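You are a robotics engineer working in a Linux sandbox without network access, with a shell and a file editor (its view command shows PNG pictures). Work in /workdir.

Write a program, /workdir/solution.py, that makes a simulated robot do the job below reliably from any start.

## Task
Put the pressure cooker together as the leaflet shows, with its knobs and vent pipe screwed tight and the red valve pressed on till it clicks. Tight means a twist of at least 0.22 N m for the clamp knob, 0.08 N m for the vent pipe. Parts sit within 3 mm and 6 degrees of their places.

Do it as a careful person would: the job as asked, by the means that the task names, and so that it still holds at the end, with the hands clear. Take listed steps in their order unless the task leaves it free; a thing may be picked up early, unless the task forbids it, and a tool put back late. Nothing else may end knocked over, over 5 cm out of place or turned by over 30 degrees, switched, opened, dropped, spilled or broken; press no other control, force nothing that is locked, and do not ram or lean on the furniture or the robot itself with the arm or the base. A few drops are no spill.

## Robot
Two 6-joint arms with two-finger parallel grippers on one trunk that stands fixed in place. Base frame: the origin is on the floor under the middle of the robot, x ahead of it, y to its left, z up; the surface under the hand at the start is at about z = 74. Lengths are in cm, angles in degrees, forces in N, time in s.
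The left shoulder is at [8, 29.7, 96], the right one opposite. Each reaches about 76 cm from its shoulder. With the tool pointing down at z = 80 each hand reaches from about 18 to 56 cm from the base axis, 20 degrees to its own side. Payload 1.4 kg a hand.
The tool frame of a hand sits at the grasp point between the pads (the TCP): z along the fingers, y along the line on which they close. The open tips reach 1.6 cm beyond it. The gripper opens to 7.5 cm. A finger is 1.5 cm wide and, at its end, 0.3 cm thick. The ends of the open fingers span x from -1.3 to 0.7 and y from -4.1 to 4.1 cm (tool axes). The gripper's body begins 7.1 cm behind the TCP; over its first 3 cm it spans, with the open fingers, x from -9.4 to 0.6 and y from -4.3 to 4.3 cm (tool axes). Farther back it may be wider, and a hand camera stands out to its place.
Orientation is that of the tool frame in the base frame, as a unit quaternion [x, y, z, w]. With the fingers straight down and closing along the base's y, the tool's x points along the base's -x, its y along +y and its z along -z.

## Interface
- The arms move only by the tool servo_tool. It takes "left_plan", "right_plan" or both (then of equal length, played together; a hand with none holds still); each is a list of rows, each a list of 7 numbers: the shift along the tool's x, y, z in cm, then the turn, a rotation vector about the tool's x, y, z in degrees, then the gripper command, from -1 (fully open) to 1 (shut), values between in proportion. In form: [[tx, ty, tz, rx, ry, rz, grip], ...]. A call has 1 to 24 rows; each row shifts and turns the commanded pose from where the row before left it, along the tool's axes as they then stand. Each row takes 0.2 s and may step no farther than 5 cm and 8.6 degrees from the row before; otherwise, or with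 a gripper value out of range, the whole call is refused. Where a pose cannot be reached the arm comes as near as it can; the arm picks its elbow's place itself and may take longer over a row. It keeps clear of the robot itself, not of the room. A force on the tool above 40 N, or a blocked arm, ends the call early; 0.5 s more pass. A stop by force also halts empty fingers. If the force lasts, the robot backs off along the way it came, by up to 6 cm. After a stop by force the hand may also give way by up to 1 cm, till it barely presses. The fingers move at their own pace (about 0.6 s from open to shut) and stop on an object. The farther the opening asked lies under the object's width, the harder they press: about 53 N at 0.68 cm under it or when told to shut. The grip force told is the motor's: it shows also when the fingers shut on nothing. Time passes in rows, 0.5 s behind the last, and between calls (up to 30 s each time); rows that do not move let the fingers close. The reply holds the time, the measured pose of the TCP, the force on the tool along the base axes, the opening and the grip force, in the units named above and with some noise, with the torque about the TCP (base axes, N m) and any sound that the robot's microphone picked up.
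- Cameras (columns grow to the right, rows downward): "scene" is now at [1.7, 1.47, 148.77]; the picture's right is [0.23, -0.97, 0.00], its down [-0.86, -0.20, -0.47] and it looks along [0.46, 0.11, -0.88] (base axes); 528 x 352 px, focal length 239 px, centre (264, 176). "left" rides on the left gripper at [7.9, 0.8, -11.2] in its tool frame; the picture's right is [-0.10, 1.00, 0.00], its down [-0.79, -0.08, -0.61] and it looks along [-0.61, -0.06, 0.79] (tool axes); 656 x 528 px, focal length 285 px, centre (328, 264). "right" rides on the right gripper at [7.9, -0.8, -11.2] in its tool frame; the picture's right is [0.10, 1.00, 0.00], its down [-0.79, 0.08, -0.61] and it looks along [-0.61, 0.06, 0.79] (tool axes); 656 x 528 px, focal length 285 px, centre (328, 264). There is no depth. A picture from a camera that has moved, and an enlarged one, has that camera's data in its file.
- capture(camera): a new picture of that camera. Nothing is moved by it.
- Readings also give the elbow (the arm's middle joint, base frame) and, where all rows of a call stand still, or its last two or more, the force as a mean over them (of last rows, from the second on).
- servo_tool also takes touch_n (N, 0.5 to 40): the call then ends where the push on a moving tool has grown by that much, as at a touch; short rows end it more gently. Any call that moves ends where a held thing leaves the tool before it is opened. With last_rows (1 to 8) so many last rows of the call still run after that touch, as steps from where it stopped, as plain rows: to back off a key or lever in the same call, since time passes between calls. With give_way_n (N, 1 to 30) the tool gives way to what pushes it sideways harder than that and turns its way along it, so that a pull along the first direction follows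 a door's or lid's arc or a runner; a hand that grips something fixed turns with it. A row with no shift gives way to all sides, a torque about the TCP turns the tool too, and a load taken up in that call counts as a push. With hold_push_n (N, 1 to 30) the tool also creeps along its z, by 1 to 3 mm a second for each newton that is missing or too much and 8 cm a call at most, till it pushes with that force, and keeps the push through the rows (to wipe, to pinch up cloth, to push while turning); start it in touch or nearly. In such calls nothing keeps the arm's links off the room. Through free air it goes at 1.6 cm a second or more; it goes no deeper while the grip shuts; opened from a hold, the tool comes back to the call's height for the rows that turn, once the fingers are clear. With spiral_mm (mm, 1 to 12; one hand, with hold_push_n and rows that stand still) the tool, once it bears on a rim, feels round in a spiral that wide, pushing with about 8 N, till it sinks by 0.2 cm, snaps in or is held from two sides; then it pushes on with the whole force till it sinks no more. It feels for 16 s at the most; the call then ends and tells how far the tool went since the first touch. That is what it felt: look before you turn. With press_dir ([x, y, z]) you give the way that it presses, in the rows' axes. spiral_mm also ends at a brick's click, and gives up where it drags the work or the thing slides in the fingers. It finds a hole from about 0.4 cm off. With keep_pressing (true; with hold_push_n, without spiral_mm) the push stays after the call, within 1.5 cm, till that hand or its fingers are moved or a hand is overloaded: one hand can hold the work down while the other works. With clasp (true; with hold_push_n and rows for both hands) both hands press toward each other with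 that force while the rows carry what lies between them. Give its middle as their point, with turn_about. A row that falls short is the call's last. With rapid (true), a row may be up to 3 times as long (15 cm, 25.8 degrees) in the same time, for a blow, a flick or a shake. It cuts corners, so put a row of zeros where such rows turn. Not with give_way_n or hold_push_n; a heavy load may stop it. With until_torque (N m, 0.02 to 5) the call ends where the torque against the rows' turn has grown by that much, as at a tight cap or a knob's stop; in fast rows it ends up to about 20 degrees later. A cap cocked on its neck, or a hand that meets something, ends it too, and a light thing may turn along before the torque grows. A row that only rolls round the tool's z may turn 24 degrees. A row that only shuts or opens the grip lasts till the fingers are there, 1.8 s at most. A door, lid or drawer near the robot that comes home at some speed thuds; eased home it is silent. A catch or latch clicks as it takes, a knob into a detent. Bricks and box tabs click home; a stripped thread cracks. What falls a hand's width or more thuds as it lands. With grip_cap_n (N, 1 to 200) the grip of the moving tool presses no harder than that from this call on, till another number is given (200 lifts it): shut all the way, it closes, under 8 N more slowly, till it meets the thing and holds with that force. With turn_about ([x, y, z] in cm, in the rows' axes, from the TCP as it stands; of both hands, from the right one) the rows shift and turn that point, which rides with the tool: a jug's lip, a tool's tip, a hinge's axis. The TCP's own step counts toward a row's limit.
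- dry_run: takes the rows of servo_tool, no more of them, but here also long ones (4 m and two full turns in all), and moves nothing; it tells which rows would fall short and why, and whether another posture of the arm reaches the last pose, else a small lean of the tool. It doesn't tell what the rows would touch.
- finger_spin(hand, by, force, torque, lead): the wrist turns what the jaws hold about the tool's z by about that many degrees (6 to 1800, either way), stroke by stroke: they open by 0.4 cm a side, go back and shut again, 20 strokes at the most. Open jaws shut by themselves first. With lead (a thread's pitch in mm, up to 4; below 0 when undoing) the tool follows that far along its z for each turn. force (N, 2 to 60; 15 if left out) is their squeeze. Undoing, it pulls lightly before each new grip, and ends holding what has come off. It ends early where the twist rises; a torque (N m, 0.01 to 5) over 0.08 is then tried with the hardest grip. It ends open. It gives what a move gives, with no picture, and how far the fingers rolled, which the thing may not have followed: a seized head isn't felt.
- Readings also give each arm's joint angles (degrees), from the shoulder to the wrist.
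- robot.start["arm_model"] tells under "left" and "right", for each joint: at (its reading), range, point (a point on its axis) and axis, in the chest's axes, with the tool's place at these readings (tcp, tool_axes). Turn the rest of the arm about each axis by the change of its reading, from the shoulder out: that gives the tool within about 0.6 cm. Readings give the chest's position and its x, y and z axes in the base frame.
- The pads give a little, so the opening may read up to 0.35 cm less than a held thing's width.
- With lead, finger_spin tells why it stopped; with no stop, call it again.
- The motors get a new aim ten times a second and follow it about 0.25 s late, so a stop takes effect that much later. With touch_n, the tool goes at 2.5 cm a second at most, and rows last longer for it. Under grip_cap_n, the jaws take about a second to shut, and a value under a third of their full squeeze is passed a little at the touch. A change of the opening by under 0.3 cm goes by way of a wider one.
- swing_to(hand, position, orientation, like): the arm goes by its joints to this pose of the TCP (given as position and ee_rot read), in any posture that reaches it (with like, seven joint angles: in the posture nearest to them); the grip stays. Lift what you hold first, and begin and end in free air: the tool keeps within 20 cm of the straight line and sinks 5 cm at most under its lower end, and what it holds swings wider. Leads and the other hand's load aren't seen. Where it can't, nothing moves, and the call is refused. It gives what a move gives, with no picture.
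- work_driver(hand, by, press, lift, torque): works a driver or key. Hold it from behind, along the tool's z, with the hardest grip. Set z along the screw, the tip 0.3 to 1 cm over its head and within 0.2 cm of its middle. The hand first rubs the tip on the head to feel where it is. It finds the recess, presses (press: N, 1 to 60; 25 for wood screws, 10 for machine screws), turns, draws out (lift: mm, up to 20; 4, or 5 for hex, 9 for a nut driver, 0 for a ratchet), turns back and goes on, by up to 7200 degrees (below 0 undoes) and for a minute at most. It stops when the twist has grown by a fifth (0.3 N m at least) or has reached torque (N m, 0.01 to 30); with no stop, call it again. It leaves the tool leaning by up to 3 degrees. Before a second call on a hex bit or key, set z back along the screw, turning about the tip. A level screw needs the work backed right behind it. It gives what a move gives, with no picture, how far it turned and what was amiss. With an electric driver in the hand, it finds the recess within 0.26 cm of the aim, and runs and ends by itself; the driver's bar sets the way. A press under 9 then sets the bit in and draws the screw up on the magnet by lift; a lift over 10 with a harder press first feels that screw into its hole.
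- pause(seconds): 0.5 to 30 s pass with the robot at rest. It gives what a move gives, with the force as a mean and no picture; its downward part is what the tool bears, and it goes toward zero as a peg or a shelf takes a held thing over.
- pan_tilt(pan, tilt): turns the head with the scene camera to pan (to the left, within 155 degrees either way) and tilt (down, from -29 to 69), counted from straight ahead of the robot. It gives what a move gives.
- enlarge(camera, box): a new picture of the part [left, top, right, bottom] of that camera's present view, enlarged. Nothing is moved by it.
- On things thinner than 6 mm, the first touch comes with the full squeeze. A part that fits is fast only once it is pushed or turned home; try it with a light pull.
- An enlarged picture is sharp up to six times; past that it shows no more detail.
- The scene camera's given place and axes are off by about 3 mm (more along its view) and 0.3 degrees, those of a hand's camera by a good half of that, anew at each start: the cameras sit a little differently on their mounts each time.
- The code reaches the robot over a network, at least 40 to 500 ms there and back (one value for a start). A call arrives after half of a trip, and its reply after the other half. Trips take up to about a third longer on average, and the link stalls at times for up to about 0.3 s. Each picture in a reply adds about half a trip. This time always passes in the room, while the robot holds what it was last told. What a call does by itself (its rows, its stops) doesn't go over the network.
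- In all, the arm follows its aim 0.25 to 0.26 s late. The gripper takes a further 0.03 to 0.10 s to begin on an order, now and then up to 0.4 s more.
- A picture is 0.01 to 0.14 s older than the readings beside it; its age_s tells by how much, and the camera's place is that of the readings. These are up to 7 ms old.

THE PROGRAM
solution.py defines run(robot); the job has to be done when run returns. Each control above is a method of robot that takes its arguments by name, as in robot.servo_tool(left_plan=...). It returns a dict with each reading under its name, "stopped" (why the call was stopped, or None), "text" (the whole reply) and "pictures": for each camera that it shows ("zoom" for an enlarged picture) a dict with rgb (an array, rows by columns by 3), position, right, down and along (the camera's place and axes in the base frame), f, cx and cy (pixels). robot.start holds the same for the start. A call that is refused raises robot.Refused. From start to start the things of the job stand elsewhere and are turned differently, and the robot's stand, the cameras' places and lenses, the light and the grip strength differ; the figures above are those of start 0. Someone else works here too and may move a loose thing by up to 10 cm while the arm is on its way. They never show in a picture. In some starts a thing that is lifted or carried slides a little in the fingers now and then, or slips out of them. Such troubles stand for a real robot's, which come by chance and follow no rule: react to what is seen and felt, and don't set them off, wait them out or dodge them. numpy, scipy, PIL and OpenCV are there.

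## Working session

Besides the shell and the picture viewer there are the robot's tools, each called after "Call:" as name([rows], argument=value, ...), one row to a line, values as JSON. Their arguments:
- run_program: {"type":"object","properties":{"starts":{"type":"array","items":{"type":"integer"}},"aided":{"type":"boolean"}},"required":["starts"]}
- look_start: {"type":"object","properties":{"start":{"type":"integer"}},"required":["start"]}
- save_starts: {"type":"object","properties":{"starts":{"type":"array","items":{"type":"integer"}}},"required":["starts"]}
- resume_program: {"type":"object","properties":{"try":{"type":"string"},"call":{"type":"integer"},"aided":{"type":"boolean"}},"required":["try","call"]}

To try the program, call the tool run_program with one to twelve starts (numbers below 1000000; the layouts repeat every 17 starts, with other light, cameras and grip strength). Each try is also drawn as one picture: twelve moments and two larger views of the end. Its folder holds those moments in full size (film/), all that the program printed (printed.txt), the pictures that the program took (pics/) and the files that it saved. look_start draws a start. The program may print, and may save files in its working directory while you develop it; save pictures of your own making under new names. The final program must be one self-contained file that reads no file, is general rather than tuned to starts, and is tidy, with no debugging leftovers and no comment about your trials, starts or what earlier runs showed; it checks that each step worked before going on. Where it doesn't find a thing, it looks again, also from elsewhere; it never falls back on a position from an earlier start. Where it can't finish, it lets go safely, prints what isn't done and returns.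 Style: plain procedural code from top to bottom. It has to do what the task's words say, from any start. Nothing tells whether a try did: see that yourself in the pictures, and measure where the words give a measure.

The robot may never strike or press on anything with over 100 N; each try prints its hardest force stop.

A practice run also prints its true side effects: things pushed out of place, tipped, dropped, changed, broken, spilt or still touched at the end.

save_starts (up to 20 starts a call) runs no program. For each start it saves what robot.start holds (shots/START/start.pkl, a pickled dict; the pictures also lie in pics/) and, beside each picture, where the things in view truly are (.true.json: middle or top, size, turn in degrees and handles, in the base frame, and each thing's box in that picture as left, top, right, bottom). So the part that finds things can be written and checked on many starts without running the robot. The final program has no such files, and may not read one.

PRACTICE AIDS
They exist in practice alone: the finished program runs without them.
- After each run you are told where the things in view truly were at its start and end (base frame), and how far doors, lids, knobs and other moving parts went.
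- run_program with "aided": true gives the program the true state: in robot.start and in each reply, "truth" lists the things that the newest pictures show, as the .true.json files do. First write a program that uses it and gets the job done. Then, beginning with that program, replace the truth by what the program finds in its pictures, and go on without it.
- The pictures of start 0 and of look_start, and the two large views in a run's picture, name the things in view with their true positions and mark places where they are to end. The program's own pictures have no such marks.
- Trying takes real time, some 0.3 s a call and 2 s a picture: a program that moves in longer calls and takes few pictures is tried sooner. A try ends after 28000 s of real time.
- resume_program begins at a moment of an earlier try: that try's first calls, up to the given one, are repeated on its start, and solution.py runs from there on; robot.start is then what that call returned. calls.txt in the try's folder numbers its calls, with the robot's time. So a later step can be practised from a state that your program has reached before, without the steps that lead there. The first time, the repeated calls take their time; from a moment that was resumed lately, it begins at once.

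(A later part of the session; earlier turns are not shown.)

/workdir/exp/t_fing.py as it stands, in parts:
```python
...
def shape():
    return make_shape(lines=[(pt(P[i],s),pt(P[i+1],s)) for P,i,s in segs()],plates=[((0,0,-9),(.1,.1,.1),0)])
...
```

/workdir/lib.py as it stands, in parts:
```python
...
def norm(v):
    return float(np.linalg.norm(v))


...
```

```bash
cd /workdir; cat src/d_arm.py; ls runs/033_start510 runs/033_start523; grep -n -E "press|snap|mounted valve" runs/033_start510/log.txt | tail -20; grep -n -E "press|snap|mounted valve" runs/033_start523/log.txt | tail -20
```

```text
# ---------------------------------------------------------------- the arms

UPPER_ARM, FOREARM, FOREARM_BEND, WRIST_LINK = 26.4, 25.23, 13.75, 7.38
WRIST_TO_TCP = np.array([4.38, 0.0, 16.65])
JOINT_RANGES = np.array([(-110, 110), (-88, 118), (2, 170), (-88, 88), (-88, 88), (-118, 118)])
LONGEST_SPAN = UPPER_ARM + FOREARM - 0.8   # a nearly straight elbow makes the arm unsteady
# Spread of the unknown differences between where a hand is read and where it is: joint offsets,
# sag, tilt and shift of the arm's foot, shift of the tool, and a part that each move renews.
ERROR_SPREAD = np.array([1, 1.5, 2, 1.5, 1.5, 3.5] + [0.8] * 3 + [0.5] * 2 + [0.55] * 3
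                        + [0.15] * 3 + [0.1] * 3 + [0.35] * 3)


class Unfinished(Exception):
    """The job cannot go on."""


class Upset(Exception):
    """Something is not as it was thought to be; it is worth another look and another try."""


def camera_mount(picture, tool):
    """Where a hand's camera sits in the tool frame, made out from how it sees the open fingers."""
    view, fingers = make_view(picture), Thing("fingers", tool)
    given = view.pose
    fit_edges([view], [fingers], [freedom([view], [0.2] * 3, [0.2] * 3)], (7, 5, 3.5, 2.5, 1.8, 1.3))
    return inv(tool) @ (view.pose if fingers.score > 0.7 else given)


def make_arm(start, side):
    model = start["arm_model"][side]
    chest = np.array(start["chest position"])
    foot = chest + [*model["point"][0][:2], model["point"][1][2]]
    tool = pose(start[f"{side}_position"], Rotation.from_quat(start[f"{side}_ee_rot"]).as_matrix())
    return SimpleNamespace(side=side, sign=1 if side == "left" else -1, foot=foot,
                           camera=camera_mount(start["pictures"][side], tool),
                           error=np.zeros(len(ERROR_SPREAD)), spread=np.diag(ERROR_SPREAD ** 2),
                           aim=tool, droop=np.zeros(6), grip=-1.0, held=None, hold=None, taken_at=None)


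def joints_for(arm, T):
    """Joint angles that come nearest to a tool pose, and the slack (about cm) to the limits of reach."""
    wrist = T[:3, 3] - T[:3, :3] @ WRIST_TO_TCP - arm.foot
    swing = heading(wrist)
    M = rot([0, 0, -swing]) @ T[:3, :3]
    pitch = np.arctan2(M[0, 2], M[2, 2]) % (2 * np.pi)
    out = np.hypot(wrist[0], wrist[1]) - 2 - WRIST_LINK * np.sin(pitch)
    up = wrist[2] - WRIST_LINK * np.cos(pitch)
    span = np.hypot(out, up)
    bend = np.arccos(np.clip((min(span, LONGEST_SPAN) ** 2 - UPPER_ARM ** 2 - FOREARM ** 2)
                             / (2 * UPPER_ARM * FOREARM), -1, 1))
    shoulder = np.arctan2(out, up) - np.arctan2(FOREARM * np.sin(bend),
                                                UPPER_ARM + FOREARM * np.cos(bend))
    shoulder, elbow = np.degrees(shoulder), np.degrees(bend) + FOREARM_BEND
    q = np.array([swing, shoulder, elbow, np.degrees(pitch) - shoulder - elbow,
                  -np.degrees(np.arcsin(np.clip(M[1, 2], -1, 1))),
                  np.degrees(np.arctan2(M[1, 0], M[1, 1]))])
    free = min((q - JOINT_RANGES[:, 0]).min(), (JOINT_RANGES[:, 1] - q).min())
    return q, min(LONGEST_SPAN - span, free / 4)


def chain(arm, q):
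    """The tool pose at these joint angles, with a point and the axis of each joint."""
    base = rot([0, 0, q[0]])
    points = [arm.foot, arm.foot + 2 * base[:, 0]]
    for length, angle in ((UPPER_ARM, q[1]), (FOREARM, q[1] + q[2] - FOREARM_BEND),
                          (WRIST_LINK, sum(q[1:4]))):
        points.append(points[-1] + length * (base @ rot([0, angle, 0]))[:, 2])
    wrist = base @ rot([0, sum(q[1:4]), 0]) @ rot([q[4], 0, 0])
    R = wrist @ rot([0, 0, q[5]])
    axes = np.array([UP, base[:, 1], base[:, 1], base[:, 1], wrist[:, 0], R[:, 2]])
    return pose(points[-1] + R @ WRIST_TO_TCP, R), np.array(points + points[-1:]), axes


def error_terms(arm, T):
    """How each unknown of the arm's error shifts (cm) and turns (radians) the tool at T."""
    _, points, axes = chain(arm, joints_for(arm, T)[0])
    points, axes = np.vstack([points, arm.foot, arm.foot]), np.vstack([axes, np.eye(3)[:2]])
    turns = np.radians(np.c_[np.cross(axes, T[:3, 3] - points), axes].T)
    levers = (np.cross(T[:3, 3] - 12 * T[:3, 2] - points, -UP) * axes).sum(1) / 40
    shifts = np.eye(6)[:, :3]
    return np.hstack([turns[:, :6], (turns * levers)[:, 1:4], turns[:, 6:], shifts,
                      shifts @ T[:3, :3], shifts, np.radians(np.eye(6)[:, 3:])])


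def corrected(arm, T, sign=1):
    """The true pose for a read one; with sign -1, the reading for a true pose."""
    return twisted(T, sign * error_terms(arm, T) @ arm.error)


def with_droop(arm, T):
    return twisted(corrected(arm, T, -1), arm.droop)


def command_for(arm, T):
    """The pose to command for the hand to come to a true pose, or as near to it as it can reach."""
    q = joints_for(arm, with_droop(arm, T))[0]
    return chain(arm, np.clip(q, *(JOINT_RANGES + [0.5, -0.5]).T))[0]


def reading(job, arm, name):
    return np.array(job.now[f"{arm.side}_{name}"], float)


def read_pose(job, arm):
    return pose(reading(job, arm, "position"), Rotation.from_quat(reading(job, arm, "ee_rot")).as_matrix())


def hand_pose(job, arm):
    return corrected(arm, read_pose(job, arm))


def gap_of(job, arm):
    return float(reading(job, arm, "finger_gap"))


def rows_through(poses, grip, step):
    """Rows that lead through the poses in steps of at most `step` cm and 8.2 degrees."""
    rows = []
    for A, B in zip(poses, poses[1:]):
        count = max(1, int(np.ceil(max(norm(B[:3, 3] - A[:3, 3]) / step,
                                       norm(rotvec(B @ inv(A))) / min(8.2, 4 * step)))))
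        for k in range(count):
            change = inv(blend(A, B, k / count)) @ blend(A, B, (k + 1) / count)
            rows.append([*map(float, change[:3, 3]), *map(float, rotvec(change)), float(grip)])
    return rows


def fell_short(job):
    return "out of reach" in job.now["text"]


def track_command(job, arm, rows):
    """Keeps track of the commanded pose; a touch leaves its orientation as the rows had it."""
    stop = job.now["stopped"] or ""
    touch = re.search(r"row (\d+).*on the row's line", stop)
    for row in rows[:int(touch[1])] if touch else rows:
        arm.aim = arm.aim @ pose(row[:3], rot(row[3:6]))
    if stop or fell_short(job):
        measured = twisted(read_pose(job, arm), arm.droop)
        arm.aim = pose(measured[:3, 3], (arm.aim if touch else measured)[:3, :3])


def play(job, arm, rows, **options):
    """Runs rows; gives the reason of an early stop, or None."""
    before = read_pose(job, arm)
    for first in range(0, len(rows), 24):
        job.now = job.robot.servo_tool(**{f"{arm.side}_plan": rows[first:first + 24]}, **options)
        job.heard += [line for line in job.now["text"].splitlines() if line.startswith("heard")]
        dev_call(job, arm, rows[first:first + 24])  # DEV
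        track_command(job, arm, rows[first:first + 24])
        if job.now["stopped"] or fell_short(job):
            break
    change = twist_between(before, read_pose(job, arm))
    kept = np.exp(-norm(change[:3]) / 15 - 1.5 * norm(change[3:]) - 0.1)
    fade = np.r_[np.ones(len(ERROR_SPREAD) - 6), np.full(6, kept)]
    arm.error = arm.error * fade
    arm.spread = arm.spread * np.outer(fade, fade) + np.diag((1 - fade ** 2) * ERROR_SPREAD ** 2)
    if arm.held:
        arm.held.pose = hand_pose(job, arm) @ arm.hold
    return job.now["stopped"]


def move(job, arm, targets, step=3.0, dwell=0, **options):
    """Commands the hand through true poses, in straight lines, then to rest for `dwell` rows."""
    poses = [arm.aim] + [command_for(arm, T) for T in targets]
    rows = rows_through(poses, arm.grip, step) + [[0, 0, 0, 0, 0, 0, arm.grip]] * dwell
    return play(job, arm, rows, **options)


def learn_droop(job, arm):
    """In free air: takes up by how much the soft joints leave the hand off its command."""
    miss = twist_between(read_pose(job, arm), arm.aim) - arm.droop
    arm.droop = arm.droop + miss * np.interp(norm(miss[:3]), (0.2, 0.6), (0.6, 0.9))


def settle(job, arm, target, within=0.12, tries=4, **options):
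    """Moves through free air to a true pose and works off what the joints' friction leaves."""
    for _ in range(tries):
        stop = move(job, arm, [target], 1.5, **options)
        miss = twist_between(hand_pose(job, arm), target)
        there = norm(miss[:2]) < within and abs(miss[2]) < 1.5 * within and norm(miss[3:]) < 0.02
        if stop or there or fell_short(job):
            return stop
        if reading(job, arm, "wrist_force") @ unit(miss[:3]) < -10:
            return "the hand bears on something"
        learn_droop(job, arm)
    return None


def set_gap(job, arm, gap, **options):
    arm.grip = float(np.clip(1 - 2 * gap / FULL_GAP, -1, 1))
    play(job, arm, [[0, 0, 0, 0, 0, 0, arm.grip]], **options)


def room_for(job, balls, ignore=(), table=True):
    """The least distance from balls (x, y, z, radius) to the things, the table and the robot."""
    points, radii = balls[:, :3], balls[:, 3]
    beam = np.maximum(points[:, 0] - 15.7, points[:, 2] - 87)
    feet = np.hypot(points[:, 0] - 6, np.abs(points[:, 1]) - 30) - 6
    least = (np.min([beam, feet] + [points[:, 2] - TABLE_Z] * table, axis=0) - radii).min()
    for thing in job.things.values():
        near = np.linalg.norm(points - thing.pose[:3, 3], axis=1) - radii < thing.shape.size + 4
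        if near.any() and thing not in ignore:
            least = min(least, (distance_to(thing, points[near]) - radii[near]).min())
    return float(least)


def hand_room(job, T, gap, ignore=()):
    balls = hand_balls(gap)
    return room_for(job, np.c_[apply(T, balls[:, :3]), balls[:, 3]], ignore)


def thing_room(job, thing, T, ignore=()):
    skin = apply(T, thing.shape.skin)
    return room_for(job, np.c_[skin, np.zeros(len(skin))], [thing, *ignore])


def by_joints(arm, A, B):
    """Poses after A up to B along which the joints turn evenly, each one row apart or less."""
    qa, qb = joints_for(arm, A)[0], joints_for(arm, B)[0]
    coarse = [chain(arm, qa + t * (qb - qa))[0] for t in np.linspace(0, 1, 9)]
    rows = max(max(norm(Q[:3, 3] - P[:3, 3]) / 3.9, norm(rotvec(Q @ inv(P))) / 8)
               for P, Q in zip(coarse, coarse[1:]))
    count = int(8 * rows) + 1
    return [chain(arm, qa + (k + 1) / count * (qb - qa))[0] for k in range(count)]


def raised(arm, T, z):
    """A pose at height z or more over T, drawn in and leaning as far as the reach asks."""
    T = shifted(T, max(0, z - T[2, 3]) * UP)
    outward = toward(heading(T[:3, 3] - arm.foot))
    for _ in range(12):
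        if joints_for(arm, with_droop(arm, T))[1] > 0.25:
            break
        T = shifted(turned(T, 2 * np.cross(outward, UP)), -0.4 * outward)
    return T


def way_to(job, arm, target):
    """Poses that lead the hand to a true pose, no higher than the things in the way ask."""
    start, gap = hand_pose(job, arm), gap_of(job, arm)
    load = [arm.held] if arm.held else []

    def room(T):
        return min([hand_room(job, T, gap, load)] + [thing_room(job, t, T @ arm.hold) for t in load])

    at_start, at_end = room(start), room(target)
    best = None
    for z in (0, 82, 85, 88, 91, 94, 97, 100, 104):
        stations = [start] + [raised(arm, T, z) for T in (start, target) if T[2, 3] < z] + [target]
        path = [T for A, B in zip(stations, stations[1:]) for T in by_joints(arm, A, B)]
        lack = 0.0
        for A, B in zip([start] + path, path):
            for T in (blend(A, B, 0.5), B):
                wanted = min(1.8, at_start + 0.25 * norm(T[:3, 3] - start[:3, 3]) - 0.2,
                             at_end + 0.25 * norm(T[:3, 3] - target[:3, 3]) - 0.2)
                lack = max(lack, wanted - room(T))
        if best is None or lack < best[0]:
            best = (lack, path)
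        if lack <= 0:
            break
    dev_note(job, "travel", target[:3, 3], "via", z, "lack", round(best[0], 2))  # DEV
    return best[1]


def travel(job, arm, target):
    """Takes the hand through free air to a true pose."""
    for _ in range(3):
        if move(job, arm, way_to(job, arm, target), 4.2):
            raise Upset(f"the {arm.side} arm was {job.now['stopped'].split(';')[0]}")
        there = norm((twisted(read_pose(job, arm), arm.droop) - command_for(arm, target))[:3, 3]) < 2
        learn_droop(job, arm)
        if there:
            return
    raise Upset(f"the {arm.side} arm does not get where it should")


def park(job, arm):
    """Takes an empty hand to its own side, out of the scene camera's way.

    There it rests on its command, so what is thought of the command is set right by the reading.
    """
    aside = tool_pose(arm.foot + [6, 25 * arm.sign, 5], 76 * arm.sign, 0)
    if norm(hand_pose(job, arm)[:3, 3] - aside[:3, 3]) > 4:
        travel(job, arm, aside)
        dev_note(job, "resync", arm.side, (arm.aim - read_pose(job, arm))[:3, 3], rotvec(arm.aim @ inv(read_pose(job, arm))))  # DEV
        arm.aim, arm.droop = read_pose(job, arm), np.zeros(6)
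runs/033_start510:
calls.txt
cp_134.pkl
cp_166.pkl
cp_201.pkl
cp_240.pkl
cp_279.pkl
cp_30.pkl
cp_347.pkl
cp_455.pkl
cp_48.pkl
cp_503.pkl
cp_528.pkl
cp_555.pkl
cp_615.pkl
cp_701.pkl
cp_746.pkl
cp_774.pkl
cp_95.pkl
film
film.png
log.txt
looks
pics
printed.txt
solution.py

runs/033_start523:
calls.txt
cp_120.pkl
cp_163.pkl
cp_200.pkl
cp_234.pkl
cp_26.pkl
cp_267.pkl
cp_304.pkl
cp_371.pkl
cp_496.pkl
cp_53.pkl
cp_549.pkl
cp_574.pkl
cp_615.pkl
cp_707.pkl
cp_71.pkl
cp_736.pkl
cp_784.pkl
film
film.png
log.txt
looks
pics
printed.txt
solution.py
399:[732 1175s] press 0.3 [ 0.9 -0.5  5.3]
401:[733 1176s] press 0.6 [-0.1 -1.5  7.9]
402:[734 1177s] call 2 [43.85  7.64 89.66] F [ 0.5 -0.1  7.4] T [ 0.04 -0.02  0.01] gap 1.68  ['heard: snap']
403:[734 1177s] press 0.9 [ 0.5 -0.1  7.4]
405:[740 1180s] mounted valve True [0.07 0.36 1.64] True
406:[740 1180s] DONE valve pressed on
422:[767 1309s] press 0.3 [1.7 1.5 4.9]
423:[768 1310s] press 0.6 [-0.5  0.3  6.9]
425:[769 1312s] press 0.9 [-0.3  0.8  8.4]
427:[770 1313s] press 1.2 [-0.6 -1.  10.5]
428:[771 1314s] call 2 [44.78  8.43 89.06] F [-1.6 -0.9  7.9] T [-0.05  0.01  0.  ] gap 1.68  ['heard: snap']
429:[771 1314s] press 1.5 [-1.6 -0.9  7.9]
431:[777 1318s] mounted valve True [0.02 0.24 1.83] True
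432:[777 1318s] DONE valve pressed on
```

```bash
cd /workdir; grep -n resync runs/033*/log.txt | python3 -c "
import sys,re,numpy as np
for l in sys.stdin:
    a=re.findall(r'\[([-\d. ]+)\]',l.split('resync')[1])
    v=[np.linalg.norm([float(x) for x in s.split()]) for s in a]
    if v[0]>1.2 or v[1]>2: print(l.strip())
"; cat src/f_hand.py; ls exp
```

```text
runs/033_start516/log.txt:231:[449 782s] resync right [-1.04  0.38 -0.95] [ 0.63  0.48 -1.37]
runs/033_start516/log.txt:402:[743 1274s] resync left [ 1.44 -1.29  2.39] [2.32 4.82 0.98]


# ---------------------------------------------------------------- gripping

SPINS = np.arange(-180, 180, 7.5)
LEANS = np.arange(0, 46, 5.0)
TRIED_SPAN = np.array([3, 3, 3, 0.5, 0.5, 0.5])   # grips this near (cm, radians) to a failed one count less


def use_grip(thing, grip):
    thing.width, thing.grip_height, thing.grip_depth = grip


def grip_on(thing, spin, lean):
    """The tool's pose in a thing's own frame, with a pad on either side of where it is held."""
    T = tool_pose((0, 0, 0), spin, lean)
    point = thing.grip_height * UP - (RING_RADIUS * T[:3, 1] if thing.kind == "ring" else 0)
    return shifted(T, point - T[:3, :3] @ [PAD[0], 0, thing.grip_depth])


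def opening_for(thing, spare=0.7):
    return min(FULL_GAP, thing.width + 2 * spare)


def floor_room(job, T, gap):
    """How far the fingers are from the board and the table."""
    balls = hand_balls(gap)
    fingers = apply(T, balls[balls[:, 3] == 0, :3])
    return min(distance_to(job.things["board"], fingers).min(), fingers[:, 2].min() - TABLE_Z)


def ease_of(job, arm, T, gap, ignore, rise=4.0):
    """How well a tool pose and the way down to it suit the arm, up to 1; below 0 they do not."""
    slack = joints_for(arm, T)[1]
    if slack > 0:
        read = corrected(arm, T, -1)
        slack = min(joints_for(arm, shifted(read, z * UP))[1] for z in (0, rise)) - 0.3
    if slack <= 0:
        return slack - 1
    balls = hand_balls(gap)
    balls = np.c_[apply(T, balls[:, :3]), balls[:, 3]]
    bulk, fingers = balls[balls[:, 3] > 0], balls[balls[:, 3] == 0]
    beside = room_for(job, np.vstack([fingers + [0, 0, z, 0] for z in (0, 1.2, 2.5)]),
                      [*ignore, job.things["board"]], table=False)
    margins = np.array([0.4 * slack, room_for(job, bulk, ignore) - 0.6, beside - 0.3,
                        4 * floor_room(job, T, gap) - 0.4])
    return margins.min() if margins.min() < 0 else np.minimum(margins, 1).prod()


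def hidden_share(job, thing, where, eye):
    """How much of a small thing at `where` the other things hide from the eye."""
    if thing.kind not in SMALL_KINDS:
        return 0.0
    middle = apply(where, thing.shape.middle)
    across = unit(np.cross(eye - middle, UP))
    points = np.array([middle + z * UP + s * across for z in (-0.6, 0.4) for s in (-0.7, 0, 0.7)])
    hidden = np.zeros(len(points), bool)
    for other in job.things.values():
        if other is not thing and norm(other.pose[:3, 3] - middle) < other.shape.size + 8:
            back = inv(other.pose)
            hidden |= covered(other.shape, apply(back, points), apply(back, eye))
    return hidden.mean()


def ease_table(job, arm, thing, where, spare=0.7, leans=LEANS, rise=4.0):
    """The ease of each grip (spin by lean) on a thing that lies at `where`; 0 where it won't do."""
    table = np.zeros((len(SPINS), len(leans)))
    for i, j in np.ndindex(table.shape):
        T = where @ grip_on(thing, SPINS[i], leans[j])
        if T[2, 2] < -0.6 and abs(T[2, 1]) < 0.15:
            table[i, j] = max(0, ease_of(job, arm, T, opening_for(thing, spare), [thing], rise))
        if table[i, j] > 0:
            aside = abs(wrap(spin_of(T) - heading(where[:3, 3] - arm.foot)))
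            table[i, j] *= 1 - 0.002 * aside - 0.006 * abs(180 - lean_of(T) - 15) - abs(T[2, 1])
            table[i, j] *= 1 - 0.8 * hidden_share(job, thing, where, apply(T, arm.camera[:3, 3]))
            table[i, j] *= 0.6 ** sum(side == arm.side and norm(twist_between(T, tried) / TRIED_SPAN) < 1
                                      for side, tried in job.tried)
    return table


def spin_of(T):
    return wrap(heading(T[:3, 1]) - 90)


def holds(job, arm, thing):
    return abs(gap_of(job, arm) - thing.width + 0.1) < 0.4


def rise(job, arm, height):
    here = hand_pose(job, arm)
    return move(job, arm, [raised(arm, here, here[2, 3] + height)], 1.5)


def let_go(job, arm, spare=0.5):
    """Opens the fingers a little and lifts them clear."""
    arm.held = None
    set_gap(job, arm, min(FULL_GAP, gap_of(job, arm) + 2 * spare))
    rise(job, arm, 4)
    learn_droop(job, arm)


def close_up_of(thing, extra=1.0):
    return around(thing, extra) if thing.kind in SMALL_KINDS else None


def look_before_picking(job, arm, thing):
    """Sees the thing, and makes sure that the loose things round it have not been moved."""
    near = [t for t in job.things.values() if t is not thing and t.found and t.on is None and t.kind != "board"
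            and norm(t.pose[:3, 3] - thing.pose[:3, 3]) < 10 + t.shape.size + thing.shape.size]
    for other in near:
        other.doubt = 0.25
    thing.doubt = 0.6
    if not look(job, arm, [thing], close_up_of(thing), also=near):
        raise Upset(f"the {thing.kind} is not where it was")
    for other in near:
        if other.seen > 20 and other.score < 0.45 and other not in job.doubted:
            job.doubted.append(other)
            raise Upset(f"the {other.kind} is not where it was")


def pick(job, arm, thing, grip):
    """Takes a thing with the given grip and lifts it clear."""
    gap = opening_for(thing)

    def target(height=0.0):
        T = thing.pose @ grip
        return shifted(T, (height + np.clip(0.4 - floor_room(job, T, gap), 0, 0.4)) * UP)

    job.tried.append((arm.side, thing.pose @ grip))
    set_gap(job, arm, gap)
    travel(job, arm, raised(arm, target(), target(5)[2, 3]))
    look_before_picking(job, arm, thing)
    if ease_of(job, arm, target(), gap, [thing]) < -0.25:
        raise Upset(f"there is no room for that grip on the {thing.kind}")
    for height in (2.5 + (thing.kind == "vent"), 0):
        if settle(job, arm, target(height), 0.12 + 0.03 * height, touch_n=12):
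            raise Upset(f"the fingers met something by the {thing.kind}")
        thing.doubt = 0.3
        if not look(job, arm, [thing], close_up_of(thing) if height else None):
            raise Upset(f"the {thing.kind} is not where it was")
    if norm((hand_pose(job, arm) - target())[:3, 3]) > 0.2:
        settle(job, arm, target(), 0.15, touch_n=12)
    if norm((hand_pose(job, arm) - target())[:3, 3]) > 0.6:
        job.tried += job.tried[-1:] * 4
        raise Upset(f"the hand does not get to the {thing.kind}")
    dev_report(job, [thing.kind])  # DEV
    arm.taken_at = hand_pose(job, arm)
    set_gap(job, arm, 0)
    arm.held, arm.hold = thing, inv(arm.taken_at) @ thing.pose
    thing.on, thing.lifted = None, True
    arm.hold[1, 3] = inv(grip)[1, 3]
    if thing.kind == "ring":
        arm.hold = inv(shifted(grip, (inv(arm.hold) - grip)[2, 3] * UP))
    rise(job, arm, 3)
    if thing.kind in SMALL_KINDS and reading(job, arm, "wrist_force")[2] < -10:
        move(job, arm, [arm.taken_at], 0.6)
        let_go(job, arm)
        raise Upset(f"the {thing.kind} is held fast")
    learn_droop(job, arm)
    dev_note(job, "picked", thing.kind, "gap", gap_of(job, arm))  # DEV
    check_hold(job, arm)
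    job.tried.pop()


def check_hold(job, arm):
    """Makes sure that the thing is still in the fingers, and sees how it lies there."""
    thing = arm.held
    for doubt in (0.2, 0.7):
        thing.doubt = doubt
        if holds(job, arm, thing) and look(job, arm, [thing], close_up_of(thing)):
            dev_note(job, "hold", inv(arm.hold)[:3, 3], "lean", round(180 - lean_of(inv(arm.hold)), 1))  # DEV
            return
    raise Upset(f"the {thing.kind} has slipped")


def set_down(job, arm, T):
    """Lowers the held thing with the hand over T till it meets the board, and lets go."""
    thing = arm.held

    def drop(where):
        return (BOARD_Z - apply(where, thing.shape.skin)[:, 2].min()) * UP

    travel(job, arm, shifted(T, drop(T @ arm.hold) + 2.5 * UP))
    thing.doubt = 0.3
    look(job, arm, [], close_up_of(thing))
    settle(job, arm, shifted(T, drop(T @ arm.hold) + 1.2 * UP), 0.2, touch_n=8)
    move(job, arm, [shifted(T, drop(T @ arm.hold) - 0.25 * UP)], 0.4, touch_n=6)
    let_go(job, arm, 0.7)
    tipping = unit(np.cross(thing.pose[:3, 2], UP)) * wrap(lean_of(thing.pose), 90)
    resting = turned(thing.pose, tipping, middle_of(thing))
    thing.pose = shifted(resting, drop(resting))


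def free_hands(job):
    """Puts back whatever a hand still holds, lets go, and takes the hands up out of the way."""
    for arm in job.arms.values():
        thing = arm.held
        if thing and gap_of(job, arm) > 0.3:
            rise(job, arm, 2)
            travel(job, arm, shifted(arm.taken_at, 2.5 * UP))
            move(job, arm, [arm.taken_at], 0.4, touch_n=6)
        elif thing:
            thing.found = False
        if thing or hand_pose(job, arm)[2, 3] < 96:
            let_go(job, arm, 0.5 * (arm.grip > 0.99))


# ---------------------------------------------------------------- moving things aside

def arms_for(job, *places):
    """The arms that may reach all these places, the nearest first."""
    spans = {side: max(norm((place - arm.foot)[:2]) for place in places) for side, arm in job.arms.items()}
    return [job.arms[side] for side in sorted(spans, key=spans.get) if spans[side] < 72]


def free_spots(job, arm, thing, count=3):
    """Places on the board, clear of the other things and of the pot's way, the handiest first."""
    board, pot = job.things["board"].pose[:3, 3], job.things["pot"]
    grid = level_grid(board[:2] - BOARD_HALF, board[:2] + BOARD_HALF, BOARD_Z)[::5, ::5]
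    points = grid.reshape(-1, 3) + UP
    others = [t for t in job.things.values() if t is not thing and t.kind != "board"]
    room = np.min([distance_to(t, points) - 2 * (t.kind in SMALL_KINDS) for t in others], axis=0)
    for T in pot_way(job, job.pot_goal):
        room = np.minimum(room, distance_to(Thing("pot", T), points + (HANDLE_Z - 1) * UP) - 5)
    room = np.minimum(room, np.linalg.norm(points - pot.pose[:3, 3], axis=1) - 12)
    spans = [np.linalg.norm((points - a.foot)[:, :2], axis=1) for a in (arm, job.arms["left"])]
    worth = 30 + np.minimum(room, 5) - sum(0.3 * np.maximum(np.abs(span - 36) - 8, 0) for span in spans)
    worth *= (room > 1) & (spans[0] < 58) & over_board(job, points, 3.5)
    return [spot for height, spot in peaks(worth.reshape(grid.shape[:2]), grid, count, 5) if height > 0]


def plan_standing_up(job, arm, thing):
    """The best way for an arm to move a small part to a free spot and as near upright as it can.

    Gives its worth, the grip, and the tool's pose at the spot; or None.
    """
    tilted = lean_of(thing.pose) > 20
    leans = np.arange(-45 if tilted else -20, 46, 5.0)
    own_leans = np.arange(-180, 180, 5.0) if tilted else leans
    here = ease_table(job, arm, thing, thing.pose, leans=own_leans)
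    askew = np.abs(wrap(own_leans[:, None] - leans))
    best = None
    for spot in free_spots(job, arm, thing) if here.any() else []:
        there = ease_table(job, arm, thing, pose(spot), leans=leans)
        ease = np.outer(here.max(0), there.max(0))
        worth = np.where(ease > 0, ease ** 0.25 - 0.02 * np.maximum(askew - 10 * tilted, 0) * (5 - 4 * tilted), -99)
        i, j = np.unravel_index(worth.argmax(), worth.shape)
        if ease[i, j] > 0 and (best is None or worth[i, j] > best[0] + 0.1):
            best = (worth[i, j], grip_on(thing, SPINS[here[:, i].argmax()], own_leans[i]),
                    pose(spot) @ grip_on(thing, SPINS[there[:, j].argmax()], leans[j]))
        if best and best[0] > 0.6:
            break
    return best


def plan_shifting(job, arm, thing):
    """The same for a large thing, which is to come nearer and, if it is the lid, in line with the pot."""
    here = ease_table(job, arm, thing, thing.pose)
    start, yaw = thing.pose[:3, 3], heading(thing.pose[:3, 0])
    error = wrap(heading(job.things["pot"].pose[:3, 0]) - yaw) * (thing.kind == "lid")
    shifts = level_grid((-12, -12), (12.1, 12.1), BOARD_Z - start[2])[::15, ::15].reshape(-1, 3)
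    spots = [spot for spot in start + shifts if over_board(job, spot, 8)] if here.any() else []
    options = sorted((abs(wrap(error - turn)) + 3 * max(norm((spot - arm.foot)[:2]) - 44, 0), turn, *spot)
                     for spot in spots for turn in SPINS if abs(turn) <= 120)
    tables = {}
    for cost, turn, *spot in options:
        where = level_pose(spot, yaw + turn)
        if min(thing_room(job, thing, shifted(where, z * UP), [job.things["board"]]) for z in (0, 1.5)) < 1.15:
            continue
        if tuple(spot) not in tables:
            tables[tuple(spot)] = ease_table(job, arm, thing, level_pose(spot, yaw))
        ease = here * np.roll(tables[tuple(spot)], -round(turn / 7.5), axis=0)
        i, j = np.unravel_index(ease.argmax(), ease.shape)
        if ease[i, j] > min(0.1, 0.3 * here.max()):
            grip = grip_on(thing, SPINS[i], LEANS[j])
            return -cost, grip, where @ grip
        if len(tables) > 5:
            break
    return None


def set_aside(job, thing):
    """Moves a thing to where it is easier to take up, and stands it up; tells whether it could."""
    small = thing.kind in SMALL_KINDS
    if small:
        use_grip(thing, MIDDLE_GRIPS[thing.kind])
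    plans = [((plan_standing_up if small else plan_shifting)(job, arm, thing), arm)
             for arm in arms_for(job, thing.pose[:3, 3])]
    plans = sorted((plan for plan in plans if plan[0]), key=lambda plan: -plan[0][0])
    if plans:
        (_, grip, T), arm = plans[0]
        dev_note(job, "set_aside", thing.kind, arm.side, round(plans[0][0][0], 2), "from tilt", round(lean_of(thing.pose)), "to", (T @ inv(grip))[:3, 3], "tilt", round(lean_of(T @ inv(grip))), "yaw", round(heading((T @ inv(grip))[:3, 0])), "tool", rotvec(thing.pose @ grip @ inv(tool_pose((0, 0, 0), 0, 0))), rotvec(T @ inv(tool_pose((0, 0, 0), 0, 0))))  # DEV
        pick(job, arm, thing, grip)
        set_down(job, arm, T)
    return bool(plans)
bundle.json
bundle.py
c1.py
droop.py
m1.py
m2.py
odd.py
p2.py
p3.py
reach.py
replay.py
s1.py
s2.py
s3.py
s4.py
s5.py
sv.py
t_bias.py
t_find.py
t_fing.py
t_goal.py
t_map.py
t_plan.py
t_pos.py
t_seat.py
t_str.py
tight.py
v1.py
v2.py
```

```bash
cd /workdir; sed -n 375,415p runs/033_start516/log.txt | cut -c1-260; cat runs/033_start516/printed.txt; cat exp/s5.py | head -40
```

```text
[716 1226s] call 1 [43.95 10.46 89.94] F [ 1.7 -0.9  6.9] T [-0.01 -0.01 -0.01] gap 1.65  
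[716 1226s] press 0.3 [ 1.7 -0.9  6.9]
[717 1227s] call 1 [43.93 10.52 89.77] F [-2.2  0.3  7. ] T [ 0.   -0.07  0.04] gap 1.65  
[717 1227s] press 0.6 [-2.2  0.3  7. ]
[718 1228s] call 1 [43.93 10.51 89.74] F [ 0.4 -0.8 11.7] T [-0.01 -0.04  0.  ] gap 1.65  
[718 1228s] press 0.9 [ 0.4 -0.8 11.7]
[719 1229s] call 1 [43.91 10.42 89.44] F [ 0.4 -0.2  8.5] T [ 0.   -0.03  0.01] gap 1.65  ['heard: snap']
[719 1229s] press 1.2 [ 0.4 -0.2  8.5]
[725 1234s] look OK 2 hand [ 0.05 -0.04  0.11] [ 0.07 -0.13 -0.07] board:0.82/122 pot:0.76/302 lid:0.78/743 knob:0.85/61 knob:0.85/104 vent:0.86/33 valve:0.79/297(0.36) pot (48.62, 9.56, -12.0)
[725 1234s] mounted valve True [0.08 0.36 0.31] True
[725 1234s] DONE valve pressed on
[727 1238s] travel [ 11.99  55.01 101.02] via 0 lack 0.0
[728 1243s] resync left [ 0.26 -0.03  0.14] [ 0.02 -0.46  0.39]
[731 1243s] SURVEY board:45.9,6.6,75.2 pot:48.6,9.6,75.3y-12 weight:27.1,15.1,74.0
[731 1243s] === CHECKPOINT 731
[731 1243s] plan weight left 0.08 0.0 lean 0.0 yaw -158 to 93 best there 0.78
[731 1243s] plan weight right 0.69 0.0 lean 0.0 yaw 172 to 93 best there 0.7
[731 1243s] set_aside weight left 0.97 from tilt 0 to [32.86 20.56 75.2 ] tilt 0 yaw 38 tool [  2.    14.88 -14.92] [-2.95 14.81 22.37]
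[732 1253s] travel [27.2  15.04 81.33] via 82 lack 0.0
[735 1258s] look OK 12 hand [ 0.07 -0.    0.03] [ 0.1  -0.28  0.03] board:0.83/124 weight:0.74/404(0.10) pot (48.62, 9.56, -12.0)
[736 1263s] call 2 [27.27 15.09 78.87] F [-1.8  0.6  0.8] T [ 0.03  0.   -0.03] gap 4.16  ['the left forearm leant on something, up to 4 N']
[738 1263s] look OK 2 hand [ 0.05 -0.01  0.  ] [ 0.02 -0.04 -0.01] board:0.83/99 weight:0.68/414 pot
[739 1266s] call 2 [28.67 13.97 76.89] F [-1.6 -0.6  2.2] T [ 0.01 -0.05  0.01] gap 4.16 stopped in row 2 (left hand): the force on the tool changed by as much as w ['the left forearm leant on something, up to 18 N']
[739 1266s] Trying again: the fingers met something by the weight
[740 1267s] call 1 [28.65 13.97 76.88] F [-1.8 -0.4  1.5] T [ 0.01 -0.06  0.  ] gap 4.16  ['the left forearm leant on something, up to 4 N']
[741 1269s] travel [ 11.99  55.01 101.02] via 0 lack 0.0
[742 1273s] travel [ 11.99  55.01 101.02] via 0 lack 0.0
[743 1274s] resync left [ 1.44 -1.29  2.39] [2.32 4.82 0.98]
[746 1274s] SURVEY board:45.9,6.6,75.2 pot:48.6,9.6,75.3y-12 weight:27.0,15.1,74.1
[746 1274s] === CHECKPOINT 746
[746 1274s] plan weight left 0.12 0.0 lean 0.0 yaw 37 to 93 best there 0.78
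[746 1274s] plan weight right 0.05 0.25 lean 40.0 yaw 135 to 41 best there 0.7
[747 1278s] travel [27.44 14.62 81.68] via 91 lack 0.0
[751 1287s] look OK 2 hand [ 0.07  0.06 -0.04] [-0.02  0.04 -0.12] board:0.87/123 weight:0.72/328(0.37) pot (48.62, 9.56, -12.0)
[754 1290s] look OK 2 hand [ 0.13 -0.   -0.07] [ 0.11  0.17 -0.3 ] board:0.85/122 weight:0.70/319(0.12) pot
[756 1293s] look OK 2 hand [ 0.01 -0.    0.06] [ 0.07 -0.05  0.04] board:0.86/85 weight:0.72/77 pot
[758 1296s] picked weight gap 2.67
[760 1296s] look OK 2 hand [ 0.06 -0.03 -0.11] [-0.28  0.01  0.08] board:0.86/116 weight:0.85/255 pot
[760 1296s] hold [ 0.35 -0.37  2.67] lean 40.4
[760 1296s] travel [52.6   8.13 95.54] via 104 lack 1.44
[764 1303s] look OK 2 hand [-0.26 -0.12 -0.03] [0.28 0.07 0.33] board:0.82/100 pot:0.80/172 lid:0.73/771 knob:0.85/165 knob:0.84/35 vent:0.81/241 valve:0.44/127 weight:0.86/228(0.27) pot (48.63, 9.57, -12.1)
Trying again: the pot is not where it was.
Trying again: the fingers met something by the weight.
The cooker is assembled.


def run(robot):
    job = dev_resume(robot)
    L, R = job.arms["left"], job.arms["right"]
    T = job.things; pot = T["pot"]; lid = T["lid"]
    st = pickle.load(open('/workdir/shots/2/start.pkl', 'rb'))
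    for s in job.arms: job.arms[s].camera = make_arm(st, s).camera
    del T["ring"], T["basket"]
    for n, s in (("knob0", 1), ("knob1", -1)): T[n].pose = pot.pose @ pose([0, s * STUD_Y, LID_SEAT + LUG_TOP])
    lid.pose = pot.pose @ pose(LID_SEAT * UP)
    v = T["vent"]
    sV = pose([PIN_X, 0, LID_SEAT + DOME_Z])
    look_at_work(job, L, pot)
    lid.doubt = 0.1; look(job, L, [lid, pot, v], around(v, 1.5)); print('lid rel', (inv(pot.pose) @ lid.pose)[:3, 3])
    line_up(job, L, lid, pose([PIN_X, 0, DOME_Z]), 1.5)
    print('lower', lower(job, L, lid, pose([PIN_X, 0, DOME_Z]), 0.0))
    look(job, L, [v, pot], around(v, 1.5)); dev_screw(job, v, sV, 0)
    let_go(job, L, 0.4); v.on = pot; v.pose = lid.pose @ pose([PIN_X, 0, DOME_Z + 0.4])
    rise(job, L, 4)
    v.width, v.grip_height = PIPE_GRIP
    arm = screw(job, v, sV, 7, 0.12)
    dev_checkpoint(job, "ventstop")
```

```bash
cd /workdir; grep -l "leant" runs/*/log.txt | head -30; grep -h "leant" runs/03[0-3]*/log.txt | cut -c1-250 | head -40; grep -c "" runs/033_start516/calls.txt; sed -n 730,745p runs/033_start516/calls.txt | cut -c1-400
```

```text
runs/033_start516/log.txt
[736 1263s] call 2 [27.27 15.09 78.87] F [-1.8  0.6  0.8] T [ 0.03  0.   -0.03] gap 4.16  ['the left forearm leant on something, up to 4 N']
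[739 1266s] call 2 [28.67 13.97 76.89] F [-1.6 -0.6  2.2] T [ 0.01 -0.05  0.01] gap 4.16 stopped in row 2 (left hand): the force on the tool changed by as much as w ['the left forearm leant on something, up to 18 N']
[740 1267s] call 1 [28.65 13.97 76.88] F [-1.8 -0.4  1.5] T [ 0.01 -0.06  0.  ] gap 4.16  ['the left forearm leant on something, up to 4 N']
790
730 1244.1 s enlarge
731 1244.5 s enlarge
732 1253.4 s servo_tool
733 1257.5 s servo_tool
734 1257.8 s capture
735 1258.2 s enlarge
736 1263.1 s servo_tool
737 1263.4 s capture
738 1263.8 s enlarge
739 1266.2 s servo_tool
740 1267.1 s servo_tool
741 1268.6 s servo_tool
742 1272.8 s servo_tool
743 1273.8 s servo_tool
744 1274.1 s enlarge
745 1274.5 s enlarge
```

```bash
cd /workdir; cat src/b_models.py; ls runs/033_start516/looks | sed -n '/073[0-9]/p'
```

```text
# ---------------------------------------------------------------- models of the things

TABLE_Z, BOARD_Z, SLAT_Z = 74.0, 75.2, 76.0
BOARD_HALF = np.array([17.0, 44.0])
TABLE_MARGIN = 4.0                      # the table's front edge lies this far before the board's
STUD_Y, STUD_TOP, HANDLE_Z = 10.38, 12.54, 6.2   # in the pot's frame: origin under its middle, studs on y
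BASKET_SEAT, RING_SEAT, LID_SEAT = 0.5, 9.48, 9.68
PIN_X, DOME_Z, LUG_TOP = 4.41, 2.35, 1.06   # in the lid's frame: brass stud on +x
RING_RADIUS, LIP_HEIGHT = 8.2, 0.33
SIDES = (-1, 1)

# For each part: what it is mounted on, its seat in that thing's frame, the height over the seat at
# which it clears what it goes over, and the height at which it comes to rest when it is let go.
SEATS = {
    "basket": ("pot", pose(BASKET_SEAT * UP), 9.4, 0),
    "ring": ("pot", pose(RING_SEAT * UP), 0.5, 0),
    "lid": ("pot", pose(LID_SEAT * UP), 2.35, 0),
    "left knob": ("pot", pose([0, STUD_Y, LID_SEAT + LUG_TOP]), 1.8, 0.7),
    "right knob": ("pot", pose([0, -STUD_Y, LID_SEAT + LUG_TOP]), 1.8, 0.7),
    "vent pipe": ("lid", pose([PIN_X, 0, DOME_Z + 0.05]), 1.1, 0.33),
    "valve": ("lid", pose([-PIN_X, 0, DOME_Z]), 1.0, 0),
    "weight": ("vent pipe", pose(2.3 * UP), 1.62, 0),
}


def make_shape(profiles=(), circles=(), walls=(), lines=(), blocks=(), plates=()):
    """A solid of turned profiles (x, y, [(r, z)...]) and boxes (middle, half size, rounding).

    Circles (x, y, r, z), the contours of walls (x, y, r, low, high) and of blocks, and lines are
    the edges looked for in pictures.  Plates only hide and stand in the way.
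    """
    cones = [(x, y, r0, z0, r1, z1 + 0.004 * (z1 == z0)) for x, y, profile in profiles
             for (r0, z0), (r1, z1) in zip(profile, profile[1:])]
    blocks, plates = ([(np.array(m, float), np.array(h, float), r) for m, h, r in boxes]
                      for boxes in (blocks, plates))
    skin = [middle + half * np.array(corner) - half
            for middle, half, _ in blocks + plates for corner in np.ndindex(3, 3, 3)]
    skin += [(x + r * np.cos(a), y + r * np.sin(a), z) for x, y, profile in profiles
             for r, z in profile for a in np.linspace(0, 2 * np.pi, 7 + int(3 * r))[1:]]
    return SimpleNamespace(cones=np.array(cones, float).reshape(-1, 6), circles=list(circles),
                           walls=list(walls), lines=list(lines), blocks=blocks, plates=plates,
                           skin=np.array(skin), size=np.linalg.norm(skin, axis=1).max(),
                           middle=(np.min(skin, 0) + np.max(skin, 0))[2] / 2 * UP)


def round_shape(profile, circles, walls=()):
    return make_shape([(0, 0, profile)], [(0, 0, *c) for c in circles], [(0, 0, *w) for w in walls])


SHAPES = {
    "board": make_shape(blocks=[((0, 0, -0.6), (*BOARD_HALF, 0.6), 0.2)]),
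    "pot": make_shape(
        profiles=[(0, 0, [(0, 0), (7.96, 0), (7.96, 8.93), (9.07, 8.93), (9.07, 9.84), (8.9, 9.84),
                          (8.7, 9.46), (7.68, 9.46), (7.68, 0.3), (0, 0.3)])]
        + [(0, s * STUD_Y, [(0.38, 9.4), (0.38, 12.45), (0.31, STUD_TOP), (0, STUD_TOP)]) for s in SIDES],
        circles=[(0, 0, 9.07, 9.84), (0, 0, 7.68, 9.47), (0, 0, 9.07, 8.93)]
        + [(0, s * STUD_Y, 0.31, STUD_TOP) for s in SIDES],
        walls=[(0, 0, 9.07, 8.93, 9.84), (0, 0, 7.96, 1, 8.9)]
        + [(0, s * STUD_Y, 0.38, 9.5, 12.45) for s in SIDES],
        blocks=[((0, s * 10.39, 8.82), (1.58, 1.58, 0.57), 0.27) for s in SIDES]
        + [((0, s * 10.32, HANDLE_Z), (2.35, 2.42, 0.61), 0.41) for s in SIDES]),
    "lid": make_shape(
        profiles=[(0, 0, [(0, 0), (7.4, 0), (7.4, 0.55), (8.84, 0.55), (8.84, 1.1), (7.9, 1.1),
                          (6.8, 1.9), (5, 2.32), (0.88, 2.37), (0.88, 3.5), (1.59, 3.98),
                          (1.59, 5.2), (1.3, 5.5), (0, 5.5)])]
        + [(s * PIN_X, 0, [(0.28, 2.3), (0.28, 3.2), (0.2, 3.3), (0, 3.3)]) for s in SIDES],
        circles=[(0, 0, 8.84, 1.1), (0, 0, 8.84, 0.55), (0, 0, 7.9, 1.12), (0, 0, 1.59, 3.98),
                 (0, 0, 1.3, 5.5), (0, 0, 0.88, 2.39), (PIN_X, 0, 0.2, 3.47), (-PIN_X, 0, 0.32, 3.31)]
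        + [(0, s * STUD_Y, 0.53, LUG_TOP) for s in SIDES],
        walls=[(0, 0, 1.59, 3.98, 5.2), (0, 0, 0.88, 2.4, 3.5),
               (PIN_X, 0, 0.29, 2.4, 3.3), (-PIN_X, 0, 0.38, 2.4, 3.15)],
        lines=[((-1.56, 11.94 * s, z), (1.56, 11.94 * s, z)) for s in SIDES for z in (0.55, LUG_TOP)]
        + [((1.56 * t, 9 * s, z), (1.56 * t, 11.94 * s, z))
           for s in SIDES for t in SIDES for z in (0.55, LUG_TOP)],
        plates=[((0, s * 10.27, 0.8), (1.56, 1.67, 0.25), 0) for s in SIDES]),
    "basket": round_shape(
        [(0, 0), (7.2, 0), (7.2, 4.8), (7, 4.8), (7, 0.3), (0.35, 0.3), (0.35, 6), (1.1, 6),
         (1.1, 7.6), (0.9, 7.8), (0, 7.8)],
        [(7.2, 4.8), (7, 4.8), (1.1, 6), (0.9, 7.8)], [(1.1, 6, 7.6)]),
    "ring": round_shape(
        [(8.6, 0), (8.6, 0.8), (7.72, 0.8), (7.72, 0), (8.6, 0)],
        [(8.6, 0.8), (7.72, 0.8), (8.6, 0), (7.72, 0)]),
    "knob": round_shape(
        [(0, 0), (0.97, 0), (0.97, 0.77), (1.74, 0.77), (1.74, 2.55), (0, 2.55)],
        [(0.45, 0), (0.97, 0), (1.74, 0.77), (1.74, 2.55), (0.43, 2.55)],
        [(0.97, 0, 0.77), (1.74, 0.77, 2.55)]),
    "vent": round_shape(
        [(0, 0), (1.13, 0), (1.13, 1.57), (0.34, 1.57), (0.34, 3.82), (0.27, 3.92), (0, 3.92)],
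        [(0.4, 0), (1.13, 0), (1.13, 1.57), (0.34, 1.58), (0.27, 3.92)],
        [(1.13, 0, 1.57), (0.34, 1.57, 3.82)]),
    "valve": round_shape(
        [(0, 0), (0.88, 0), (0.88, 1.63), (0.71, 1.87), (0, 1.87)],
        [(0.45, 0), (0.88, 0), (0.88, 0.97), (0.88, 1.63), (0.71, 1.87)], [(0.88, 0, 1.63)]),
    "weight": round_shape(
        [(0, 0), (1.39, 0), (1.39, 2.55), (1.13, 2.87), (0, 2.87)],
        [(0.45, 0), (1.39, 0), (1.39, 1.65), (1.39, 2.55), (1.13, 2.87)], [(1.39, 0, 2.55)]),
}

# Colours, as weights of the logarithms of red, green and blue and the least sum of these.
TINTS = dict(board=((-1, 1, 0), 0.12), ring=((1, -1, 0), 0.42), valve=((1, -1, 0), 0.42),
             vent=((0.5, 0.5, -1), 0.35))

# Where a thing is gripped: the width between the fingers, the height over its foot, and how far
# out along the fingers that point lies.  Small parts are turned over with a grip at their middle.
GRIPS = dict(basket=(2.2, 7.0, 0.7), ring=(0.8, 1.0, 0.7), lid=(3.1, 4.9, 0.7), knob=(3.5, 2.0, 0.7),
             vent=(2.25, 1.45, 0.7), valve=(1.8, 1.4, 0.7), weight=(2.75, 1.9, 0.7))
MIDDLE_GRIPS = dict(knob=(3.5, 1.66, 0.9), vent=(2.25, 0.95, 1.1), valve=(1.8, 0.95, 1.1), weight=(2.75, 1.45, 0.9))
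PIPE_GRIP = (0.7, 3.1, 0.7)
SMALL_KINDS = tuple(MIDDLE_GRIPS)

# The hand, in the tool frame: the middle of the pads, cuts through a finger (z, x from, x to,
# thickness), and the outer and inner outline of an open finger as the hand's camera sees it.
FULL_GAP = 7.5
PAD = np.array([-0.15, 0.0, 0.7])
FINGER_CUTS = np.array([(-5.7, -5.5, 0.7, 2.5), (-2, -2.8, 0.7, 0.9), (0, -1.3, 0.65, 0.5), (1.6, -0.4, 0.4, 0.35)])
FINGER_OUTLINES = (np.array([(0.4, 4.15, 1.5), (0.62, 4.19, 0), (0.7, 4.61, -2), (0.7, 5.52, -4)]),
                   np.array([(-0.51, 3.75, 1.5), (-1.85, 3.75, 0), (-4.51, 3.75, -4.2)]))
SHAPES["fingers"] = make_shape(
    lines=[(a * [1, s, 1], b * [1, s, 1]) for line in FINGER_OUTLINES for a, b in zip(line, line[1:]) for s in SIDES],
    plates=[((-4.4, 0, -9), (5, 4.3, 2), 0)])


class Thing:
    """A thing in the room: `doubt` is how far it may be from `pose`, `on` what it is mounted on,
    `wound` by how many degrees it has been screwed down, `snug` whether it has met its seat so."""

    def __init__(self, kind, where, doubt=0.08):
        self.kind, self.shape, self.pose, self.doubt = kind, SHAPES[kind], where, doubt
        self.width, self.grip_height, self.grip_depth = GRIPS.get(kind, (0, 0, 0))
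        self.on, self.found, self.lifted, self.wound, self.snug = None, False, False, 0.0, False
        self.score, self.seen = 0.0, 0


def finger_points(gap, side):
    """Points all over a finger, in the tool frame."""
    points = []
    for z in np.r_[-5.7, -4.5, -3.5, np.linspace(-2.6, 1.6, 8)]:
        first, last, thickness = (np.interp(z, FINGER_CUTS[:, 0], column) for column in FINGER_CUTS.T[1:])
        points += [(x, gap / 2, z) for x in (first, last)]
        points += [(x, gap / 2 + thickness, z) for x in np.linspace(first, last, 4)]
    return np.array(points) * [1, side, 1]


@lru_cache(maxsize=64)
def hand_balls(gap):
    """The hand with its camera as rows of (x, y, z, radius) in the tool frame."""
    balls = [(8.6, 0, -12.2, 3.2), (4, 0, -12.5, 1.2), (-4.4, 0, -12, 4), (-4.4, 0, -17, 4)]
    balls += [(x, y, -8, 1.8) for x in (-1, -4.4, -7.8) for y in np.linspace(-1, 1, 4) * (gap / 2 + 1)]
    return np.array(balls + [(*p, 0) for side in SIDES for p in finger_points(gap, side)], float)


def distance_to(thing, points):
    """Distances from points in the room to a thing's surface."""
    local = apply(inv(thing.pose), points)
    nearest = np.full(len(local), 99.0)
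    if len(thing.shape.cones):
        x, y, r0, z0, r1, z1 = thing.shape.cones.T
        r, z = np.hypot(local[:, :1] - x, local[:, 1:2] - y) - r0, local[:, 2:] - z0
        t = np.clip((r * (r1 - r0) + z * (z1 - z0)) / ((r1 - r0) ** 2 + (z1 - z0) ** 2), 0, 1)
        nearest = np.hypot(r - t * (r1 - r0), z - t * (z1 - z0)).min(1)
    for middle, half, _ in thing.shape.blocks + thing.shape.plates:
        beyond = np.abs(local - middle) - half
        nearest = np.minimum(nearest, np.linalg.norm(np.maximum(beyond, 0), axis=1)
                             + np.minimum(beyond.max(1), 0))
    return nearest
0731_survey.jpg
0735_left.jpg
0738_left.jpg
```

```bash
cd /workdir; ls runs/033_start516/pics | sed -n '/73[4-9]/p;/74[0-5]/p' | head -20; ls runs/033_start516/film; python3 - <<'E'
import cv2,numpy as np
a=cv2.imread('runs/033_start516/looks/0738_left.jpg');b=cv2.imread('runs/033_start516/looks/0735_left.jpg');c=cv2.imread('runs/033_start516/looks/0731_survey.jpg')
print(a.shape,b.shape,c.shape)
W=max(a.shape[1],b.shape[1],c.shape[1])
cv2.imwrite('/tmp/m.png',np.vstack([np.pad(i,((0,0),(0,W-i.shape[1]),(0,0))) for i in (a,c)]))
E
```

```text
734_zoom.json
734_zoom.png
735_zoom.json
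735_zoom.png
738_left.json
738_left.png
739_zoom.json
739_zoom.png
743_zoom.json
743_zoom.png
744_zoom.json
744_zoom.png
745_zoom.json
745_zoom.png
00_0s.png
01_50s.png
02_84s.png
03_138s.png
04_222s.png
05_345s.png
06_487s.png
07_674s.png
08_833s.png
09_1027s.png
10_1202s.png
11_1336s.png
(528, 1312, 3) (528, 1312, 3) (352, 1584, 3)
```

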